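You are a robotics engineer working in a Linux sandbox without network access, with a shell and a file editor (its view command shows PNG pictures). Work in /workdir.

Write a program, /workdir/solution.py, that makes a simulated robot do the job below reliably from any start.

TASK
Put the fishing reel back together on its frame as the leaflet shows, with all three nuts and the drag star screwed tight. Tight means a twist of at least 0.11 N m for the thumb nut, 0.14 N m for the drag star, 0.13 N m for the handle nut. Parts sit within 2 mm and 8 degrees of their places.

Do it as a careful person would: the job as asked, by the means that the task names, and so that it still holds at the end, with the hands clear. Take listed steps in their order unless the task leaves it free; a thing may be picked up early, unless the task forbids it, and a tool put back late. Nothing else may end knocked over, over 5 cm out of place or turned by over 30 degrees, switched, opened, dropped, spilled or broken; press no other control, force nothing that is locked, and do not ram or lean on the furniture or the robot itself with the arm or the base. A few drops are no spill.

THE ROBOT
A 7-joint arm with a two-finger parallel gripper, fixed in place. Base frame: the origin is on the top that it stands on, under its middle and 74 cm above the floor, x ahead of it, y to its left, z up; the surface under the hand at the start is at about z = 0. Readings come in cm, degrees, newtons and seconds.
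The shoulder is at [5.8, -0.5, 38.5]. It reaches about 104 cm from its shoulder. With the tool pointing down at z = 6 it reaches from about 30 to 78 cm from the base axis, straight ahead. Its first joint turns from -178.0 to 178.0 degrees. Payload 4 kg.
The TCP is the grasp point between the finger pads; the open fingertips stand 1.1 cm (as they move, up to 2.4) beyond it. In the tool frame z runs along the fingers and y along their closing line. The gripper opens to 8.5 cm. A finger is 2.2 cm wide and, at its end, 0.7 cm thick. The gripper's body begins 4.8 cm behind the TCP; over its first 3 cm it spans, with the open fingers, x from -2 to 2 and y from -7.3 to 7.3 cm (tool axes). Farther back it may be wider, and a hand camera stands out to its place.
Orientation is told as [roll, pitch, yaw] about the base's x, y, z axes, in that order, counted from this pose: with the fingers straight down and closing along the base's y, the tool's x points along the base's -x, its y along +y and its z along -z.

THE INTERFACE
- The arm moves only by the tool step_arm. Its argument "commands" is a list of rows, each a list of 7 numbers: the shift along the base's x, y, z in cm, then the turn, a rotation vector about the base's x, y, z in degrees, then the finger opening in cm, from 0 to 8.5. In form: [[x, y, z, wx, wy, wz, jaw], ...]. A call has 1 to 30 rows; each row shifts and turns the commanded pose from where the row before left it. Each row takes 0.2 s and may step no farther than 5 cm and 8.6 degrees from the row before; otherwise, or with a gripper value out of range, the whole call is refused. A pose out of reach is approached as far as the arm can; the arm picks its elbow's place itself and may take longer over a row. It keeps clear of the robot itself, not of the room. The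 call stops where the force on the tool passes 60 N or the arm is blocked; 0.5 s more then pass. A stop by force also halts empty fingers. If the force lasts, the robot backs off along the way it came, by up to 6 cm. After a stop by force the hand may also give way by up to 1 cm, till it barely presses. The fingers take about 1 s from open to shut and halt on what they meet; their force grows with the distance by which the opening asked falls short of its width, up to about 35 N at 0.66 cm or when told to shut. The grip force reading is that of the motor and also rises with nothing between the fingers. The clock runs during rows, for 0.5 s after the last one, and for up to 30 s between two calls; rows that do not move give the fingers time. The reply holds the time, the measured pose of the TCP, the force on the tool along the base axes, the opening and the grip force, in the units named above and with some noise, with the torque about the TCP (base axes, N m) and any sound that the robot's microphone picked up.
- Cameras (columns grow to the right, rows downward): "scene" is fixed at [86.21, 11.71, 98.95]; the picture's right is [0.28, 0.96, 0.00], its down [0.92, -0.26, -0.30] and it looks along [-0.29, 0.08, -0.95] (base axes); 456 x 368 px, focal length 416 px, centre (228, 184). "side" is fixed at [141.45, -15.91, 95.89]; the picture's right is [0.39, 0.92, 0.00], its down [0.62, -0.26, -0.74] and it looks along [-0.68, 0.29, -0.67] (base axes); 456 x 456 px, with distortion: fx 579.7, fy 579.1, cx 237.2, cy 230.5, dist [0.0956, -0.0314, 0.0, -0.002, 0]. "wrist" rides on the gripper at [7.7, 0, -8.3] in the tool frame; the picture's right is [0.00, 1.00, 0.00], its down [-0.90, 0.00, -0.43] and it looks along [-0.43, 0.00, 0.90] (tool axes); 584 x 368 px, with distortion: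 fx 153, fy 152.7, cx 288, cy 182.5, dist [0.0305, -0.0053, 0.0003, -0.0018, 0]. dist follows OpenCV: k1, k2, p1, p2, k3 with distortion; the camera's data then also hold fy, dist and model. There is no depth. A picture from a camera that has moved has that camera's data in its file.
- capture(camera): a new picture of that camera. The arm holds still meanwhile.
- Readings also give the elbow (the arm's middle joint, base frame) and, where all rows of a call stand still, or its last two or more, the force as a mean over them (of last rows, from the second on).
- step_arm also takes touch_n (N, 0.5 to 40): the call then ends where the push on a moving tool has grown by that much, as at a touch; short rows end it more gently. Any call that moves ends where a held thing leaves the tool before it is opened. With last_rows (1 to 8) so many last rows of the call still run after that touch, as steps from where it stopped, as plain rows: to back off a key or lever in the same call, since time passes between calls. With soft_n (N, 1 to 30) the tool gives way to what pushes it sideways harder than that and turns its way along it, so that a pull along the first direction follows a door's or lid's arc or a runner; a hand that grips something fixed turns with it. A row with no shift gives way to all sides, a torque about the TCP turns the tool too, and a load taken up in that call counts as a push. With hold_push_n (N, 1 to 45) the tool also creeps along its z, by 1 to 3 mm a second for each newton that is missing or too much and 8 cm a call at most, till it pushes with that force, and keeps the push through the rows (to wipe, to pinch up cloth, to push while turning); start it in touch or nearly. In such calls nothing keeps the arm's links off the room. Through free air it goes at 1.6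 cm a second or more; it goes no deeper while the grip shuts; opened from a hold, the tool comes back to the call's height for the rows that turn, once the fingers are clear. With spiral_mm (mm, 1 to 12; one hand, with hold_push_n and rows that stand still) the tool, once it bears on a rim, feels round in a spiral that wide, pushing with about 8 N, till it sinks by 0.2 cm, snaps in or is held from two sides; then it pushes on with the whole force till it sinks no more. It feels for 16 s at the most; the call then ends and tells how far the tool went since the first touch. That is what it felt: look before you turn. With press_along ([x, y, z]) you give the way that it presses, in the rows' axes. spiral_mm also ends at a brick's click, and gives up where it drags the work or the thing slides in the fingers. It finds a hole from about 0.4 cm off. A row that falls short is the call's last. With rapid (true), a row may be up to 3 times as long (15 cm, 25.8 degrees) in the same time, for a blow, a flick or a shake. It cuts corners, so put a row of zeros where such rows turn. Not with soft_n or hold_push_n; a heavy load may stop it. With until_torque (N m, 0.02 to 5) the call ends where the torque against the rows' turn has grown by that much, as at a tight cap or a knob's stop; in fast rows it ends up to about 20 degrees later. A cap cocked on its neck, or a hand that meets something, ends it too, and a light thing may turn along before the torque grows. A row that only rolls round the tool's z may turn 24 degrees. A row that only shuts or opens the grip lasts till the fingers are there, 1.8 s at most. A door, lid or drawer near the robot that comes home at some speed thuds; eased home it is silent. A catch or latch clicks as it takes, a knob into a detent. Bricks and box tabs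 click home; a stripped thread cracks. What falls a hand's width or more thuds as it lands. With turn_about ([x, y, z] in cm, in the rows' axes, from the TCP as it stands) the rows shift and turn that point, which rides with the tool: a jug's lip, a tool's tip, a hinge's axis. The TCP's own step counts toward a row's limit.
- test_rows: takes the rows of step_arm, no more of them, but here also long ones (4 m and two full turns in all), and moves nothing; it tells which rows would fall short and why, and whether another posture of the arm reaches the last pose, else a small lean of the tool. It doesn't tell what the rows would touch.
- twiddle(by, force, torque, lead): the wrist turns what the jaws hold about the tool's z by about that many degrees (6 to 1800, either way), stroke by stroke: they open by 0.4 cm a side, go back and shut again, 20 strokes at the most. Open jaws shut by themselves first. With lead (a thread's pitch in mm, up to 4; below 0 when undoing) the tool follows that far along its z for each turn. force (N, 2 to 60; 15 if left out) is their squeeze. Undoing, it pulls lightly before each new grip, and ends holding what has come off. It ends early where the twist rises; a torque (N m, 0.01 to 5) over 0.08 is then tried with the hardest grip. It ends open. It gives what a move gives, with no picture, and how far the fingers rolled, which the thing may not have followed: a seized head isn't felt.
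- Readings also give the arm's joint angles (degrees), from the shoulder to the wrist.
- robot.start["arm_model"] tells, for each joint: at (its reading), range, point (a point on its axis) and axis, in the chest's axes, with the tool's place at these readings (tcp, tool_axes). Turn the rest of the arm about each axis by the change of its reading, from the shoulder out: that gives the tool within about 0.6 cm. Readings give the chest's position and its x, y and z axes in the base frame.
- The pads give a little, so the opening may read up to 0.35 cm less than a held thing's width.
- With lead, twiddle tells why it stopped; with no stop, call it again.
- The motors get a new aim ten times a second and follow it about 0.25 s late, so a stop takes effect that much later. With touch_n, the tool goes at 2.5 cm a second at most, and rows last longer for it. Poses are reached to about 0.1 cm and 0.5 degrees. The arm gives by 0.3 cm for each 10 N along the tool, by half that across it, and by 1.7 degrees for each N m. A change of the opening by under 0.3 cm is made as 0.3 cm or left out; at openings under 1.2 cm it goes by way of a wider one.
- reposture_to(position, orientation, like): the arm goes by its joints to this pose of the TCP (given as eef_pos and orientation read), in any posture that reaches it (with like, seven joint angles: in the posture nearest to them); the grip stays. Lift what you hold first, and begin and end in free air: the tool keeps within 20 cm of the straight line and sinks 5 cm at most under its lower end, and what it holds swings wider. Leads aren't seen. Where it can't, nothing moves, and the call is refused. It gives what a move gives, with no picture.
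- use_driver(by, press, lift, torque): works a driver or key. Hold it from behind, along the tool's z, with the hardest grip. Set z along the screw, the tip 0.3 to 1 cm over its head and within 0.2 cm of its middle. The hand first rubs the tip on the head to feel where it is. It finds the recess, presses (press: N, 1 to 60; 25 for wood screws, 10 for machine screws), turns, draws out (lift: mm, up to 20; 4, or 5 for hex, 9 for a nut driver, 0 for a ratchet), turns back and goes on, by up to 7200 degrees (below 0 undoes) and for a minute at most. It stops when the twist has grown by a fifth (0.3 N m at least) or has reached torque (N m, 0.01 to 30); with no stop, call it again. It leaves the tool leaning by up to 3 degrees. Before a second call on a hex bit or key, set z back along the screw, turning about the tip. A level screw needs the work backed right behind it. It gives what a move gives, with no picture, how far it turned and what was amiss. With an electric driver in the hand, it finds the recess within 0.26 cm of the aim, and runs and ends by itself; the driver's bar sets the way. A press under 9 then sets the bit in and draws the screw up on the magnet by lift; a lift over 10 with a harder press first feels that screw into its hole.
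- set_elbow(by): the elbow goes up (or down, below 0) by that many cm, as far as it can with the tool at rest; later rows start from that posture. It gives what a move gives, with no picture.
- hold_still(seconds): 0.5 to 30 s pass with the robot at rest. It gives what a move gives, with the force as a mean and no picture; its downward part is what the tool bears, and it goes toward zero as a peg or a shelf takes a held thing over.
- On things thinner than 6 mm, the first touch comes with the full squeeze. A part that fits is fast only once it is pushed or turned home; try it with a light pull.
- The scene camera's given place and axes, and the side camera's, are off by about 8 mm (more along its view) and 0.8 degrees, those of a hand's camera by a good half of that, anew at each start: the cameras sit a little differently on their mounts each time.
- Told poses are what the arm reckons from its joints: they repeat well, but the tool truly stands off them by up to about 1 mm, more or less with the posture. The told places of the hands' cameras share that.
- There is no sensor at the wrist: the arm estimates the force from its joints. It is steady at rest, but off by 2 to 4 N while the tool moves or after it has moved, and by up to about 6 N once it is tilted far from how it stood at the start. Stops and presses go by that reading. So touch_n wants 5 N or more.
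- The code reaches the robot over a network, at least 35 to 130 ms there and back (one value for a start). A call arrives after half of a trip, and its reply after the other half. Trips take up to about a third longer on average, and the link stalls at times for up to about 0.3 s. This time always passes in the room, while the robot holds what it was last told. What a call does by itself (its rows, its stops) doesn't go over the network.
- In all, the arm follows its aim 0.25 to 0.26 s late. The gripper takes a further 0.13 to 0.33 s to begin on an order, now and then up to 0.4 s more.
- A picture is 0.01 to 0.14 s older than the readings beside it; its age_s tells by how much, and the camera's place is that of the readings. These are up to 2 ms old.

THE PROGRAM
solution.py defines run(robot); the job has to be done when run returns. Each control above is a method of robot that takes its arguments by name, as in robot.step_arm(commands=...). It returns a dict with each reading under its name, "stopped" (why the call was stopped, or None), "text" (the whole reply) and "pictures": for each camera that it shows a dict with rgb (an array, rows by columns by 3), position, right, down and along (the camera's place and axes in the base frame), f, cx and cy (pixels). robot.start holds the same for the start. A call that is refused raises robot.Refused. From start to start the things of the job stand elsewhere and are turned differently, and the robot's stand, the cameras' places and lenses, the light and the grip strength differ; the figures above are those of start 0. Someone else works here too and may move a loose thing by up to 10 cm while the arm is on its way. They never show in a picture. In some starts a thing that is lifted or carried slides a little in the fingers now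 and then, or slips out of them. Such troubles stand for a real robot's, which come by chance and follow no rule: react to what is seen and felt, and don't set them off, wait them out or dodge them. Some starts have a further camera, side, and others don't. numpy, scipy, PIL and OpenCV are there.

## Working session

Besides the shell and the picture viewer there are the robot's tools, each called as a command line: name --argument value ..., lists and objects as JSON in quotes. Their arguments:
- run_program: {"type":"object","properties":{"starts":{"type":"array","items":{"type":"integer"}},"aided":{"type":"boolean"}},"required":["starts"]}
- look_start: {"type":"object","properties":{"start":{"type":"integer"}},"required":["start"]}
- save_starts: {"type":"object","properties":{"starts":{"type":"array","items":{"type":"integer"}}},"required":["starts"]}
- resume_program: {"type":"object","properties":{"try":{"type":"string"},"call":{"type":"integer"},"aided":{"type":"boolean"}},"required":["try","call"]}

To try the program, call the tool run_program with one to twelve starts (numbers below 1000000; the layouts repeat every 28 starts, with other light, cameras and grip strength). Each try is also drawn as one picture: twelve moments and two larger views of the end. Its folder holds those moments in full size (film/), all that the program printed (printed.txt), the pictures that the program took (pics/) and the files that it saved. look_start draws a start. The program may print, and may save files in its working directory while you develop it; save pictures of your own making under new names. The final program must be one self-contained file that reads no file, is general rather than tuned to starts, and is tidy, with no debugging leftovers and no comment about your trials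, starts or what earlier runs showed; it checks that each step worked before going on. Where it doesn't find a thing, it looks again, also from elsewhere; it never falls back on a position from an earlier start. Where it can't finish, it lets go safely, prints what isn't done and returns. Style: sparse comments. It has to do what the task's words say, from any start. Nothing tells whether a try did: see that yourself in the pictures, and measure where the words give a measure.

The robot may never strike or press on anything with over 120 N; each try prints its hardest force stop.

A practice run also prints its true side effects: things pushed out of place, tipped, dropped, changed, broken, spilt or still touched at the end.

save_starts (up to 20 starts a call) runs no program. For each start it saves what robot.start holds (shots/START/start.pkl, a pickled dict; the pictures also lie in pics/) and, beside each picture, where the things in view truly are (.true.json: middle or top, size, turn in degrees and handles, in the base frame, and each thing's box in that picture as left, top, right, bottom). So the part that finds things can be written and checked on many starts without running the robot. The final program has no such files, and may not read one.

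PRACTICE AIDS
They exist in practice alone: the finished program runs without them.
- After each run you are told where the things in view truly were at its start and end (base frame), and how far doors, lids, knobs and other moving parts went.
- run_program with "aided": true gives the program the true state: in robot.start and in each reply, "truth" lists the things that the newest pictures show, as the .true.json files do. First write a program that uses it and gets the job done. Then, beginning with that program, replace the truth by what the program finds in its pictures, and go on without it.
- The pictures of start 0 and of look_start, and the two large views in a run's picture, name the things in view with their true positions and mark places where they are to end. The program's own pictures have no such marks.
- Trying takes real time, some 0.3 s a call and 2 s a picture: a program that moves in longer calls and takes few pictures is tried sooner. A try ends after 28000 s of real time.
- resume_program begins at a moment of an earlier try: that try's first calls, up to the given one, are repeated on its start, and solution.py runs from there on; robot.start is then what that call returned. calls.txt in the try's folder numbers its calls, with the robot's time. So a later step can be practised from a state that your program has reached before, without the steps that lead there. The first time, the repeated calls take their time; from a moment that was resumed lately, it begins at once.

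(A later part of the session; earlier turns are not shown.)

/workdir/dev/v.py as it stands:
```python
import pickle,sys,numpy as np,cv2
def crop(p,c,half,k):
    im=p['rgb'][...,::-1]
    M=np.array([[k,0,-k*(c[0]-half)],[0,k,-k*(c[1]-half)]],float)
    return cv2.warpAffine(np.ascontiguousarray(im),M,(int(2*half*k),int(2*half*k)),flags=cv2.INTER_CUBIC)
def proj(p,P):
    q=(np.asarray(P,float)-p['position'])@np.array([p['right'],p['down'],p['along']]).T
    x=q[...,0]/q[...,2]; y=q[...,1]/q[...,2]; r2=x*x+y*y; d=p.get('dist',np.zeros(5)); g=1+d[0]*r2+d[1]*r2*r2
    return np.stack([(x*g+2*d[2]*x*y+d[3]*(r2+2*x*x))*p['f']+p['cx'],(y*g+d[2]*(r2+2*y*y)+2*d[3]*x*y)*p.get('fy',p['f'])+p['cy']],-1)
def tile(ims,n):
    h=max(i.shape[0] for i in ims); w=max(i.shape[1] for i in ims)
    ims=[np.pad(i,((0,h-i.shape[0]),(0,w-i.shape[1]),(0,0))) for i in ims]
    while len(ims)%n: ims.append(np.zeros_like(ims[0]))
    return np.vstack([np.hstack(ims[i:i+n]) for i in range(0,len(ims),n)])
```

```bash
cd /workdir; ls; ls dev runs; cat dev/xlib.py; cat dev/vis.py
```

```text
dev
pics
runs
shots
solution.py
start0
dev:
__pycache__
ba1.py
exp_asm.py
g1.py
g2.py
leaf.py
m19.npy
v.py
vis.py
xlib.py

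runs:
002_start3
004_start25
005_start13
005_start19
006_start19
007_start19
008_start19
009_start19
010_start19
011_start19
import numpy as np, cv2, pickle, os, sys, time
from scipy.spatial.transform import Rotation as Rot
R0=np.diag([-1.,1,-1])
def rot_of(o): return Rot.from_euler('xyz',o,degrees=True).as_matrix()@R0
def ori_of(R): return Rot.from_matrix(R@R0).as_euler('xyz',degrees=True)
def Rz(a): return Rot.from_euler('z',a,degrees=True).as_matrix()
def Ry(a): return Rot.from_euler('y',a,degrees=True).as_matrix()
def Rx(a): return Rot.from_euler('x',a,degrees=True).as_matrix()
CAM=np.array([7.7,0,-8.3])
class A:
    def __init__(s,robot):
        s.r=robot; s.last=robot.start; s.jaw=8.5; s.shots=[]
        s.p=np.array(s.last['eef_pos'],float); s.R=rot_of(s.last['orientation'])
    def sync(s):
        s.p=np.array(s.last['eef_pos'],float); s.R=rot_of(s.last['orientation'])
    def rows(s,p,R,jaw,step=4.5,turn=8):
        d=np.array(p,float)-s.p; w=Rot.from_matrix(R@s.R.T).as_rotvec(degrees=True)
        n=max(1,int(np.ceil(max(np.linalg.norm(d)/step,np.linalg.norm(w)/turn))))
        return [[*map(float,d/n),*map(float,w/n),float(jaw)] for _ in range(n)]
    def go(s,p=None,R=None,jaw=None,step=4.5,turn=8,show=False,**k):
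        p=s.p if p is None else np.array(p,float); R=s.R if R is None else R
        s.jaw=s.jaw if jaw is None else jaw
        rows=s.rows(p,R,s.jaw,step,turn)
        for i in range(0,len(rows),30):
            s.last=s.r.step_arm(commands=rows[i:i+30],**k)
            if s.last['stopped']: break
        if show or s.last['stopped']: print('GO',p,ori_of(R).round(1),k,'\n',s.last['text'])
        if s.last['stopped']: s.sync()
        else: s.p,s.R=p,R
        return s.last
    def shot(s,name,cam='wrist'):
        r=s.r.capture(camera=cam)
        s.shots.append((name,{k:v for k,v in r.items()}))
        return r
    def save(s,name):
        pickle.dump(s.shots,open(name,'wb'))

class Kin:
    def __init__(s,start):
        m=start['arm_model']; s.at=np.array(m['at']); s.rng=np.array(m['range'])
        C=np.array(start['chest position'])
        s.pt=np.array(m['point'])+C; s.ax=np.array(m['axis']); s.ax/=np.linalg.norm(s.ax,axis=1)[:,None]
        s.tcp=np.array(m['tcp'])+C; s.R=np.array(m['tool_axes']).T
    def fk(s,q):
        R=np.eye(3); t=np.zeros(3); P=[];Ax=[]
        for i in range(7):
            P.append(R@s.pt[i]+t); Ax.append(R@s.ax[i])
            r=cv2.Rodrigues(s.ax[i]*np.radians(q[i]-s.at[i]))[0]
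            t=t+R@(s.pt[i]-r@s.pt[i]); R=R@r
        return R@s.tcp+t,R@s.R,np.array(P),np.array(Ax)

def ik(k,p,R,q3=0.):
    from scipy.optimize import least_squares
    az=np.degrees(np.arctan2(p[1],p[0]-6))
    best=None
    x=R[:,0]; yaw=np.degrees(np.arctan2(x[1],x[0]))
    q7=(yaw-az+180)%360-180
    def f(v):
        q=np.array([v[0],v[1],q3,v[2],v[3],v[4],v[5]])
        P,Q,_,_=k.fk(q)
        return np.r_[P-p,Rot.from_matrix(Q@R.T).as_rotvec()*30]
    r=least_squares(f,[az,45,80,0,55,q7])
    v=r.x
    return np.array([v[0],v[1],q3,v[2],v[3],v[4],v[5]]),np.linalg.norm(r.fun)
def down(camaz,tilt=0.):
    "tool down, camera on the side camaz; tilt>0 swings the fingers toward the camera's side"
    return Rz(camaz+180)@Ry(tilt)@R0
def azim(p): return np.degrees(np.arctan2(p[1],p[0]-6))

def home(a,k,p):
    R=down(azim(p)); q,e=ik(k,np.array(p,float),R)
    a.last=a.r.reposture_to(position=list(map(float,p)),orientation=list(map(float,ori_of(R))),like=list(map(float,q)))
    a.sync(); a.p=np.array(p,float); a.R=R
def roll_to(a,camaz):
    cur=np.degrees(np.arctan2(a.R[1,0],a.R[0,0])); az=azim(a.p)
    c=(cur-az+180)%360-180; t=(camaz-az+180)%360-180
    n=int(np.ceil(abs(t-c)/20))
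    if n:
        a.last=a.r.step_arm(commands=[[0,0,0,0,0,float((t-c)/n),a.jaw]]*n); a.R=Rz(t-c)@a.R

def tip(w): return 1.1+np.sqrt(5.75**2-(w/2-.55)**2)-4.4
def brief(r):
    t=[l for l in r['text'].split('\n') if not l.startswith(('t:','eef_pos','orientation','force','wrist_torque','gripper_w','grip_force','joint','elbow','chest'))]
    return f"t{r.get('t')} p{r.get('eef_pos')} o{r.get('orientation')} F{r.get('force')} T{r.get('wrist_torque')} w{r.get('gripper_width')} g{r.get('grip_force')} {t}"
def swing(a,k,p,R):
    p=np.array(p,float); q,e=ik(k,p,R)
    a.last=a.r.reposture_to(position=list(map(float,p)),orientation=list(map(float,ori_of(R))),like=list(map(float,q)))
    a.p=p; a.R=R
def jaw(a,w):
    a.jaw=w; a.last=a.r.step_arm(commands=[[0,0,0,0,0,0,float(w)]]); return a.last
def best_cam(p,close_dir):
    "camera azimuth for a closing direction, nearest to outward"
    c=close_dir+90; az=azim(p)
    return c if abs((c-az+180)%360-180)<=90 else c+180
def loc(c,yaw,p):
    a=np.radians(yaw); return np.array([c[0]+p[0]*np.cos(a)-p[1]*np.sin(a),c[1]+p[0]*np.sin(a)+p[1]*np.cos(a)])

_swing=swing
def swing(a,k,p,R):
    p=np.array(p,float)
    try: _swing(a,k,p,R)
    except a.r.Refused:
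        r0,r1=np.hypot(a.p[0]-6,a.p[1]),np.hypot(p[0]-6,p[1]); a0,a1=azim(a.p),azim(p); z0=a.p[2]
        L0,L1=Rz(-a0)@a.R,Rz(-a1)@R; w=Rot.from_matrix(L1@L0.T).as_rotvec()
        n=int(max(abs(a1-a0)/15,np.degrees(np.linalg.norm(w))/40,1))
        for i in range(1,n+1):
            f=i/n; az=a0+f*(a1-a0); r=r0+f*(r1-r0)
            a.go([6+r*np.cos(np.radians(az)),r*np.sin(np.radians(az)),z0+f*(p[2]-z0)],Rz(az)@Rot.from_rotvec(w*f).as_matrix()@L0)
        a.last=a.r.set_elbow(by=20)
A_go=A.go
def _go(s,*a,**k):
    import io,contextlib
    with contextlib.redirect_stdout(io.StringIO()): return A_go(s,*a,**k)
A.go=_go
import pickle,sys,numpy as np,cv2
from scipy.optimize import least_squares
from v import tile
np.set_printoptions(precision=3,suppress=True,linewidth=160)
class View:
    def __init__(s,pic,mount=np.zeros(6)):
        s.pic=pic; s.rgb=pic['rgb'].astype('f4'); s.f=np.array([pic['f'],pic.get('fy',pic['f'])]); s.c=np.array([pic['cx'],pic['cy']]); s.d=pic.get('dist',np.zeros(5))
        A=np.array([pic['right'],pic['down'],pic['along']],float); u,_,vt=np.linalg.svd(A); s.A0=u@vt; s.p0=np.array(pic['position'],float); s.set(mount)
    def set(s,m):
        s.pos=s.p0+m[:3]@s.A0; s.A=cv2.Rodrigues(np.array(m[3:6],float))[0].T@s.A0; return s
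    def bend(s,x,y):
        k1,k2,p1,p2,k3=s.d; r2=np.minimum(x*x+y*y,6.); g=1+r2*(k1+r2*(k2+r2*k3))
        return x*g+2*p1*x*y+p2*(r2+2*x*x), y*g+p1*(r2+2*y*y)+2*p2*x*y
    def proj(s,P):
        q=(np.asarray(P,float)-s.pos)@s.A.T; z=np.maximum(q[...,2],1e-3)
        return np.stack(s.bend(q[...,0]/z,q[...,1]/z),-1)*s.f+s.c
    def ray(s,uv):
        n=(np.asarray(uv,float)-s.c)/s.f; x=n.copy()
        for _ in range(8): x=x+n-np.stack(s.bend(x[...,0],x[...,1]),-1)
        return np.concatenate([x,np.ones_like(x[...,:1])],-1)@s.A
    def onz(s,uv,z):
        d=s.ray(uv); return s.pos+d*((z-s.pos[2])/d[...,2:])
    def patch(s,c,half,res,yaw=0.,img=None):
        n=int(round(half/res)); g=np.arange(-n,n+1)*res; X,Y=np.meshgrid(g,g); a=np.radians(yaw)
        P=np.stack([c[0]+X*np.cos(a)-Y*np.sin(a),c[1]+X*np.sin(a)+Y*np.cos(a),0*X+c[2]],-1)
        uv=s.proj(P).astype('f4')
        return cv2.remap(s.rgb if img is None else img,uv[...,0],uv[...,1],cv2.INTER_CUBIC)
def show(p,res=None,grid=1.):
    im=np.ascontiguousarray(np.clip(p,0,255).astype('u1')[::-1,:,::-1])
    if res:
        n=im.shape[0]//2
        for i in range(-int(n*res/grid),int(n*res/grid)+1):
            for j in range(-int(n*res/grid),int(n*res/grid)+1):
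                cv2.circle(im,(int(round(n+i*grid/res)),int(round(n+j*grid/res))),2 if i==0 or j==0 else 1,(0,255,0),-1)
    return im
def disc(v,c,r,ro,w,search=.4,res=.03):
    "image point of a disc of radius r on a plain ground of radius ro; w = colour weights"
    blur=np.linalg.norm(c-v.pos)/v.f[0]*.8
    p=v.patch(c,ro+search,res)@np.array(w,'f4')
    n=int(round(ro/res)); g=np.arange(-n,n+1)*res; d=np.hypot(*np.meshgrid(g,g))
    m=(d<=ro).astype('f4'); t=cv2.GaussianBlur((d<=r).astype('f4'),(0,0),blur/res); t=(t-(t*m).sum()/m.sum())*m; t/=np.linalg.norm(t)
    cc=lambda a,b: cv2.matchTemplate(a,b,cv2.TM_CCORR)
    p=p-p.mean(); num=cc(p,t); s=num/np.sqrt(np.maximum(cc(p*p,m)-cc(p,m)**2/m.sum(),1e-6))
    j,i=np.unravel_index(s.argmax(),s.shape)
    if not(0<i<s.shape[1]-1 and 0<j<s.shape[0]-1): return None,0
    sub=lambda a,b,c:(a-c)/(2*(a-2*b+c))
    o=(np.array([i+sub(*s[j,i-1:i+2]),j+sub(*s[j-1:j+2,i])])-(s.shape[0]-1)/2)*res
    return v.proj(c+np.r_[o,0]),s[j,i]
```

```bash
cd /workdir; cat dev/exp_asm.py; cat solution.py; cat dev/v.py; cat dev/ba1.py
```

```text
import sys; sys.path.insert(0,'/workdir/dev')
from xlib import *
LOG=open('log.txt','w')
def log(*a): print(*a,file=LOG,flush=True)
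def run(robot):
    a=A(robot); k=Kin(robot.start)
    T={}
    for t in robot.start['truth']: T[t['name']+('2' if t['name'] in T else '')]=t
    F=np.array([39.95,34.0])
    def tr(r,n):
        return [(t['centre'],t['foot_top_z'],t['yaw'],t['tilt']) for t in r['truth'] if t['name']==n.strip('2')]
    def pick(n,xy,w,ztip,cam,tilt=0):
        R=down(cam,tilt); pad=np.r_[xy,ztip+1.1*abs(np.sin(np.radians(tilt)))]
        p=pad-R[:,2]*tip(w)
        if tilt: p=p+R[:,0]*.8*np.sign(tilt)
        swing(a,k,[p[0],p[1],26],R); jaw(a,min(8.5,w+1.2))
        a.go(p+[0,0,4],R); a.shot(n+':pre'); a.go(p,R,step=1); log(n,'down',brief(a.last))
        jaw(a,0); log(n,'grip',brief(a.last))
        a.go(p+[0,0,2],step=1); r=a.shot(n+':held'); log(n,'lift',brief(a.last),tr(r,n))
        a.go([p[0],p[1],26])
        return p-np.r_[xy,0]
    def put(n,xy,off,z0,z1,R,w,rel=True):
        p=np.r_[xy,0]+off
        swing(a,k,[p[0],p[1],26],R); a.go(p+[0,0,z0+.6+2*(n=='side cover')],R); r=a.shot(n+':over'); log(n,'over',brief(a.last),tr(r,n))
        a.go(p+[0,0,z1-.5],R,step=.4,touch_n=8); log(n,'touch foot',round(a.last['eef_pos'][2]-off[2],2),brief(a.last))
        for i in range(2):
            if a.last['eef_pos'][2]-off[2]>z1+.45:
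                a.last=robot.step_arm(commands=[[0,0,0,0,0,0,0]]*3,hold_push_n=10,spiral_mm=4,press_along=[0,0,-1]); a.sync(); log(n,'spiral foot',round(a.last['eef_pos'][2]-off[2],2),brief(a.last))
                if a.last['eef_pos'][2]-off[2]>z1+.45:
                    a.go([a.p[0],a.p[1],off[2]+z1-.5],step=.4,touch_n=8); log(n,'touch foot',round(a.last['eef_pos'][2]-off[2],2),brief(a.last))
        r=a.shot(n+':in'); log(n,'in',tr(r,n))
        if rel:
            jaw(a,w+.8); a.go([a.p[0],a.p[1],26]); r=a.shot(n+':done'); log(n,'done',tr(r,n))
    try:
        a.go([a.p[0],a.p[1]-5,30])
        n='line spool'; c=T[n]['centre'][:2]; off=pick(n,c,.7,6.5,60); off[2]-=.5; put(n,F,off,9,2.5,down(0),.7)
        n='bridge plate'; t=T[n]; c=loc(t['centre'],t['yaw'],(0,-2.4)); off=pick(n,c,.7,1.2,t['yaw']); put(n,F+[0,-2.8],off,12.5,8.2,down(0),.7)
        n='pinion'; off=pick(n,T[n]['centre'][:2],1.6,.2,0); put(n,F,off,10.5,8.6,down(90),1.6)
        n='main gear'; off=pick(n,T[n]['centre'][:2],3.6,.2,0); put(n,F+[0,-2.8],off,15.5,8.6,down(90),3.6)
        n='drag washer'; c=T[n]['centre'][:2]; az=azim(c); off=pick(n,c,2.8,.9,az,-25); R=down(90,-25); off=Rz(90-az)@off; off[2]-=1.5; put(n,F+[0,-2.8],off,15.5,9.6,R,2.8)
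        n='drag sleeve'; off=pick(n,T[n]['centre'][:2],1.2,.8,0); put(n,F+[0,-2.8],off,15.5,9.9,down(90),1.2)
        n='side cover'; t=T[n]; c=loc(t['centre'],t['yaw'],(0,.4)); off=pick(n,c,1.7,2.6,t['yaw']-180); put(n,F,off,15.5-2.,8.6,down(180),1.7)
    finally:
        a.save('shots.pkl')
import sys; sys.path.insert(0,'/workdir/dev')
from xlib import *
LOG=open('log.txt','w')
def log(*a): print(*a,file=LOG,flush=True)
def run(robot):
    a=A(robot); k=Kin(pickle.load(open('/workdir/shots/19/start.pkl','rb'))); log(robot.start.keys())
    F=np.array([40.0,34.0])
    def tr(r,n):
        return [(t['centre'],t['foot_top_z'],t['yaw'],t['tilt']) for t in r['truth'] if t['name']==n.strip('2') and t['centre'][2]>2]
    def pick(n,xy,w,ztip,cam):
        R=down(cam); p=np.r_[xy,ztip+tip(w)]
        swing(a,k,[p[0],p[1],22],R); jaw(a,min(8.5,w+1.2))
        a.go(p+[0,0,4],R); a.shot(n+':pre'); a.go(p,R,step=1)
        jaw(a,0); log(n,'grip',brief(a.last))
        a.go([p[0],p[1],22])
        return p-np.r_[xy,0]
    def put(n,xy,off,z0,z1,R):
        p=np.r_[xy,0]+off
        swing(a,k,[p[0],p[1],22],R); a.go(p+[0,0,z0+.6],R); r=a.shot(n+':over'); log(n,'over',brief(a.last),tr(r,n))
        a.go(p+[0,0,z1-.5],R,step=.3,touch_n=8); log(n,'touch foot',round(a.last['eef_pos'][2]-off[2],2),brief(a.last))
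        r=a.shot(n+':in'); log(n,'in',tr(r,n))
    def screw(n,by,lead,torque,count,force=15):
        for i in range(count):
            a.last=robot.twiddle(by=by,force=force,torque=torque,lead=lead); a.sync(); log(n,'tw',brief(a.last),a.last['joint angles'])
            r=a.shot(n+':tw'); log('   ',tr(r,n))
            if a.last['stopped'] or 'twist' in a.last['text']: break
        a.jaw=a.last['gripper_width']; a.go([a.p[0],a.p[1],22]); r=a.shot(n+':done'); log(n,'done',tr(r,n))
    def curve(n,w,steps,d):
        a.go([a.p[0],a.p[1],a.p[2]],jaw=0); a.sync()
        r=robot.hold_still(seconds=.5); log(n,'rest',brief(r))
        for i in range(steps):
            a.last=robot.step_arm(commands=[[0,0,0,0,0,-d,0]]); r=a.shot('c') if i%3==2 else None
            log('  ',i,a.last['orientation'][2],a.last['wrist_torque'][2],a.last['gripper_width'],brief(a.last).split(' g')[-1],tr(r,n) if r else '')
            if 'crack' in a.last['text']: break
        a.sync(); jaw(a,w+1)
    def screw2(n,lead,torque,w,steps=0):
        for i in range(4):
            a.last=robot.twiddle(by=1800,force=15,torque=torque,lead=lead); a.sync(); log(n,'tw',brief(a.last),a.last['joint angles'])
            r=a.shot(n+':tw'); log('   ',tr(r,n),tr(r,'paddle handle'))
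            if a.last['stopped']: break
        a.jaw=a.last['gripper_width']
        if steps: curve(n,w,steps,2.)
        a.go([a.p[0],a.p[1],22]); r=a.shot(n+':done'); log(n,'done',tr(r,n),tr(r,'paddle handle'))
    def spiral(n,off):
        a.last=robot.step_arm(commands=[[0,0,0,0,0,0,0]]*3,hold_push_n=6,spiral_mm=3); a.sync(); r=a.shot('s'); log(n,'spiral foot',round(a.last['eef_pos'][2]-off[2],2),brief(a.last),tr(r,n))
    try:
        n='drag star'; off=pick(n,[64.7,23.9],4.2,.2,-19); put(n,F+[0,-2.75],off,15.8,13,down(90)); screw2(n,1.25,.22,5,0)
        n='paddle handle'; off=pick(n,[53.8,19.9],1.9,.08,141-180); put(n,F+[0,-2.75],off,15.8,13.6,down(0)); jaw(a,3); a.go([a.p[0],a.p[1],22]); r=a.shot(n+':done'); log(n,'done',tr(r,n))
        n='handle nut'; off=pick(n,[25.2,49],2.1,.3,68); put(n,F+[0,-2.75],off,15.8,14,down(90))
        if a.last['eef_pos'][2]-off[2]>15.4: spiral(n,off)
        screw2(n,1.,.2,2.1,15)
        n='thumb nut'; off=pick(n,[57,30.9],1.8,.25,30); put(n,F+[-3.55,.8],off,13,11.3,down(90))
        if a.last['eef_pos'][2]-off[2]>12.4: spiral(n,off)
    finally:
        a.save('shots.pkl')
import pickle,sys,numpy as np,cv2
def crop(p,c,half,k):
    im=p['rgb'][...,::-1]
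    M=np.array([[k,0,-k*(c[0]-half)],[0,k,-k*(c[1]-half)]],float)
    return cv2.warpAffine(np.ascontiguousarray(im),M,(int(2*half*k),int(2*half*k)),flags=cv2.INTER_CUBIC)
def proj(p,P):
    q=(np.asarray(P,float)-p['position'])@np.array([p['right'],p['down'],p['along']]).T
    x=q[...,0]/q[...,2]; y=q[...,1]/q[...,2]; r2=x*x+y*y; d=p.get('dist',np.zeros(5)); g=1+d[0]*r2+d[1]*r2*r2
    return np.stack([(x*g+2*d[2]*x*y+d[3]*(r2+2*x*x))*p['f']+p['cx'],(y*g+d[2]*(r2+2*y*y)+2*d[3]*x*y)*p.get('fy',p['f'])+p['cy']],-1)
def tile(ims,n):
    h=max(i.shape[0] for i in ims); w=max(i.shape[1] for i in ims)
    ims=[np.pad(i,((0,h-i.shape[0]),(0,w-i.shape[1]),(0,0))) for i in ims]
    while len(ims)%n: ims.append(np.zeros_like(ims[0]))
    return np.vstack([np.hstack(ims[i:i+n]) for i in range(0,len(ims),n)])
import sys; sys.path.insert(0,'dev')
from vis import *
S=pickle.load(open('runs/005_start19/shots.pkl','rb'))
V=[View(r['pictures']['wrist']) for n,r in S if n.startswith('frame')]
F=[([40+7*a,34+4.7*b,1.8],.42,.9,[-.5,0,1]) for a in(-1,1) for b in (-1,1)]+[([40+5.7*a,34,3.2],.42,.7,[1,1,1]) for a in(-1,1)]+[([40,34,3.],.45,.95,[-1,-1,0])]
F+=[([34.5,21.5,1.0],.42,1.2,[-1,-1,0]),([57,30.9,1.5],.24,.7,[-1,-1,-1]),([53.8,19.9,.4],.3,.7,[-1,-1,-1]),([42.5,42.7,1.5],.24,.7,[-1,-1,-1]),([30.6,29.3,1.4],.4,.65,[-1,-1,-1])]
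P=np.array([f[0] for f in F],float); m=np.zeros(6)
for it in range(3):
    obs=[]
    for i,v in enumerate(V):
        v.set(m)
        for j,f in enumerate(F):
            uv,s=disc(v,P[j],*f[1:],search=.7 if it==0 else .25)
            if s>.8: obs.append((i,j,uv,s))
    def res(x):
        for v in V: v.set(x[:6])
        Q=x[6:].reshape(-1,3)
        return np.concatenate([V[i].proj(Q[j])-uv for i,j,uv,s in obs]+[[(Q[7,2]-1.0)*30,(Q[8,2]-1.5)*30]])
    r=least_squares(res,np.r_[m,P.ravel()],loss='soft_l1',f_scale=.2); m=r.x[:6]; P=r.x[6:].reshape(-1,3)
    print(len(obs),np.sqrt(np.mean(r.fun**2)),np.median(abs(r.fun)),m[:3],np.degrees(m[3:]))
e=r.fun[:-2].reshape(-1,2)
for j in range(len(F)):
    k=[n for n,o in enumerate(obs) if o[1]==j]; print(P[j]-[40,34,0],len(k),e[k].std(0),np.mean([obs[n][3] for n in k]))
np.save('dev/m19.npy',m)
```

```bash
cd /workdir; ls pics start0/pics runs/005_start19 runs/005_start19/pics | head -100; cat shots/19/pics/000_scene.true.json | head -c 5000
```

```text
pics:
leaf0.png
leaf1.png
leaf10.png
leaf11.png
leaf12.png
leaf2.png
leaf3.png
leaf4.png
leaf5.png
leaf6.png
leaf7.png
leaf8.png
leaf9.png
m.png
m2.png

runs/005_start19:
calls.txt
film
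film.png
pics
printed.txt
shots.pkl
solution.py

runs/005_start19/pics:
000_scene.json
000_scene.png
000_side.json
000_side.png
000_wrist.json
000_wrist.png
008_wrist.json
008_wrist.png
012_wrist.json
012_wrist.png
017_wrist.json
017_wrist.png
022_wrist.json
022_wrist.png
031_wrist.json
031_wrist.png
036_wrist.json
036_wrist.png
040_wrist.json
040_wrist.png
045_wrist.json
045_wrist.png
054_wrist.json
054_wrist.png
059_wrist.json
059_wrist.png
064_wrist.json
064_wrist.png
068_wrist.json
068_wrist.png
077_wrist.json
077_wrist.png
082_wrist.json
082_wrist.png
087_wrist.json
087_wrist.png
092_wrist.json
092_wrist.png
100_wrist.json
100_wrist.png
105_wrist.json
105_wrist.png
109_wrist.json
109_wrist.png
114_wrist.json
114_wrist.png
123_wrist.json
123_wrist.png
128_wrist.json
128_wrist.png
132_wrist.json
132_wrist.png
137_wrist.json
137_wrist.png
145_wrist.json
145_wrist.png
150_wrist.json
150_wrist.png
154_wrist.json
154_wrist.png
159_wrist.json
159_wrist.png
167_wrist.json
167_wrist.png
169_wrist.json
169_wrist.png
174_wrist.json
174_wrist.png
176_wrist.json
176_wrist.png
180_wrist.json
180_wrist.png
182_wrist.json
{"time_s": 0.0, "things": [{"name": "line spool", "centre": [20.0, 34.0, 4.6], "size": [5.8, 5.8, 8.1], "yaw": 12.0, "tilt": 0, "foot_top_z": [0.5, 8.6], "box": [145, 129, 175, 162]}, {"name": "bridge plate", "centre": [2.6, 42.6, 3.7], "size": [8.8, 9.6, 7.3], "yaw": 116.0, "tilt": 0, "foot_top_z": [0.0, 7.3], "box": [73, 89, 115, 125]}, {"name": "pinion", "centre": [30.6, 29.3, 0.7], "size": [1.6, 1.5, 1.4], "yaw": 97.0, "tilt": 0, "foot_top_z": [0.0, 1.4], "box": [202, 172, 210, 182]}, {"name": "main gear", "centre": [34.5, 21.5, 0.5], "size": [3.6, 3.4, 1.0], "yaw": -74.0, "tilt": 0, "foot_top_z": [0.0, 1.0], "box": [210, 205, 227, 223]}, {"name": "drag washer",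 "centre": [17.4, 18.0, 1.7], "size": [2.8, 2.7, 0.3], "yaw": -37.0, "tilt": 0, "foot_top_z": [1.5, 1.8], "box": [130, 212, 143, 225]}, {"name": "drag sleeve", "centre": [39.0, 49.0, 1.4], "size": [2.8, 2.7, 2.8], "yaw": -22.0, "tilt": 0, "foot_top_z": [0.0, 2.8], "box": [249, 94, 261, 107]}, {"name": "side cover", "centre": [51.3, 46.3, 1.9], "size": [8.8, 9.6, 3.7], "yaw": 163.0, "tilt": 0, "foot_top_z": [0.0, 3.7], "box": [287, 96, 327, 139]}, {"name": "paddle handle", "centre": [53.8, 19.9, 1.6], "size": [11.5, 1.9, 3.1], "yaw": 141.0, "tilt": 0, "foot_top_z": [0.0, 3.1], "box": [287, 211, 330, 254]}, {"name": "thumb nut", "centre": [42.5, 42.7, 0.8], "size": [1.8, 1.7, 1.5], "yaw": 83.0, "tilt": 0, "foot_top_z": [0.0, 1.5], "box": [263, 122, 271, 132]}, {"name": "thumb nut", "centre": [57.0, 30.9, 0.8], "size": [1.8, 1.7, 1.5], "yaw": 56.0, "tilt": 0, "foot_top_z": [0.0, 1.5], "box": [322, 181, 332, 190]}, {"name": "drag star", "centre": [64.7, 23.9, 0.5], "size": [4.6, 4.2, 0.9], "yaw": 161.0, "tilt": 0, "foot_top_z": [0.0, 0.9], "box": [349, 212, 370, 233]}, {"name": "handle nut", "centre": [25.2, 49.0, 0.9], "size": [2.1, 2.0, 1.8], "yaw": -29.0, "tilt": 0, "foot_top_z": [0.0, 1.8], "box": [190, 87, 195, 98]}, {"name": "spool block", "centre": [20.0, 34.0, 0.7], "size": [7.0, 7.0, 1.4], "yaw": 12.0, "tilt": 0, "foot_top_z": [0.0, 1.4], "box": [146, 134, 179, 167]}, {"name": "leaflet", "centre": [40.0, 63.9, 13.3], "size": [42.0, 19.3, 26.5], "yaw": 0.0, "tilt": 0, "foot_top_z": [0.0, 26.5], "box": [173, 0, 380, 92]}, {"name": "washer peg", "centre": [17.4, 18.0, 1.1], "size": [4.0, 4.0, 2.1], "yaw": -37.0, "tilt": 0, "foot_top_z": [0.0, 2.1], "box": [125, 207, 150, 232]}]}
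```

View /workdir/start0/pics/000_scene.png

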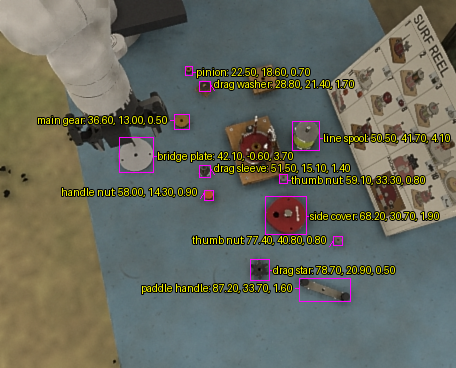

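```bash
cd /workdir; cat > /tmp/a.py <<'E'
import sys; sys.path.insert(0,'dev')
from vis import *
for run in ['005_start19','005_start13','009_start19','010_start19','011_start19']:
    S=pickle.load(open(f'runs/{run}/shots.pkl','rb'))
    print(run,[(i,n) for i,(n,r) in enumerate(S)])
S=pickle.load(open('runs/009_start19/shots.pkl','rb'))
ims=[r['pictures']['wrist']['rgb'][...,::-1] for n,r in S if n.endswith((':pre',':over'))][:12]
cv2.imwrite('pics/m.png',tile(ims,3))
E
python /tmp/a.py
```

```text
005_start19 [(0, 'line spool:-135'), (1, 'line spool:-45'), (2, 'line spool:45'), (3, 'line spool:135'), (4, 'bridge plate:-135'), (5, 'bridge plate:-45'), (6, 'bridge plate:45'), (7, 'bridge plate:135'), (8, 'main gear:-135'), (9, 'main gear:-45'), (10, 'main gear:45'), (11, 'main gear:135'), (12, 'drag sleeve:-135'), (13, 'drag sleeve:-45'), (14, 'drag sleeve:45'), (15, 'drag sleeve:135'), (16, 'side cover:-135'), (17, 'side cover:-45'), (18, 'side cover:45'), (19, 'side cover:135'), (20, 'paddle handle:-135'), (21, 'paddle handle:-45'), (22, 'paddle handle:45'), (23, 'paddle handle:135'), (24, 'handle nut:-135'), (25, 'handle nut:-45'), (26, 'handle nut:45'), (27, 'handle nut:135'), (28, 'frame:-135'), (29, 'frameb:-135'), (30, 'frame:-90'), (31, 'frameb:-90'), (32, 'frame:-45'), (33, 'frameb:-45'), (34, 'frame:0'), (35, 'frameb:0'), (36, 'frame:45'), (37, 'frameb:45'), (38, 'frame:90'), (39, 'frameb:90'), (40, 'frame:135'), (41, 'frameb:135')]
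005_start13 [(0, 'line spool:-135'), (1, 'line spool:-45'), (2, 'line spool:45'), (3, 'line spool:135'), (4, 'drag washer:-135'), (5, 'drag washer:-45'), (6, 'drag washer:45'), (7, 'drag washer:135'), (8, 'pinion:-135'), (9, 'pinion:-45'), (10, 'pinion:45'), (11, 'pinion:135'), (12, 'drag star:-135'), (13, 'drag star:-45'), (14, 'drag star:45'), (15, 'drag star:135'), (16, 'thumb nut:-135'), (17, 'thumb nut:-45'), (18, 'thumb nut:45'), (19, 'thumb nut:135')]
009_start19 [(0, 'line spool:pre'), (1, 'line spool:held'), (2, 'line spool:over'), (3, 'line spool:in'), (4, 'line spool:done'), (5, 'bridge plate:pre'), (6, 'bridge plate:held'), (7, 'bridge plate:over'), (8, 'bridge plate:in'), (9, 'bridge plate:done'), (10, 'pinion:pre'), (11, 'pinion:held'), (12, 'pinion:over'), (13, 'pinion:in'), (14, 'pinion:done'), (15, 'main gear:pre'), (16, 'main gear:held'), (17, 'main gear:over'), (18, 'main gear:in'), (19, 'main gear:done'), (20, 'drag washer:pre'), (21, 'drag washer:held'), (22, 'drag washer:over'), (23, 'drag washer:in'), (24, 'drag washer:done'), (25, 'drag sleeve:pre'), (26, 'drag sleeve:held'), (27, 'drag sleeve:over'), (28, 'drag sleeve:in'), (29, 'drag sleeve:done'), (30, 'side cover:pre'), (31, 'side cover:held'), (32, 'side cover:over'), (33, 'side cover:in'), (34, 'side cover:done')]
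010_start19 [(0, 'thumb nut:pre'), (1, 'thumb nut:over'), (2, 'thumb nut:in'), (3, 'thumb nut:tw'), (4, 'thumb nut:tw'), (5, 'thumb nut:tw'), (6, 'thumb nut:tw'), (7, 'thumb nut:done'), (8, 'thumb nut2:pre'), (9, 'thumb nut2:over'), (10, 'thumb nut2:in'), (11, 'thumb nut2:tw'), (12, 'thumb nut2:tw'), (13, 'thumb nut2:done'), (14, 'drag star:pre'), (15, 'drag star:over'), (16, 'drag star:in'), (17, 'drag star:tw'), (18, 'drag star:tw'), (19, 'drag star:tw'), (20, 'drag star:done')]
011_start19 [(0, 'drag star:pre'), (1, 'drag star:over'), (2, 'drag star:in'), (3, 'drag star:tw'), (4, 'drag star:done'), (5, 'paddle handle:pre'), (6, 'paddle handle:over'), (7, 'paddle handle:in'), (8, 'paddle handle:done'), (9, 'handle nut:pre'), (10, 'handle nut:over'), (11, 'handle nut:in'), (12, 'handle nut:tw'), (13, 'c'), (14, 'c'), (15, 'c'), (16, 'c'), (17, 'c'), (18, 'handle nut:done'), (19, 'thumb nut:pre'), (20, 'thumb nut:over'), (21, 'thumb nut:in'), (22, 's')]
```

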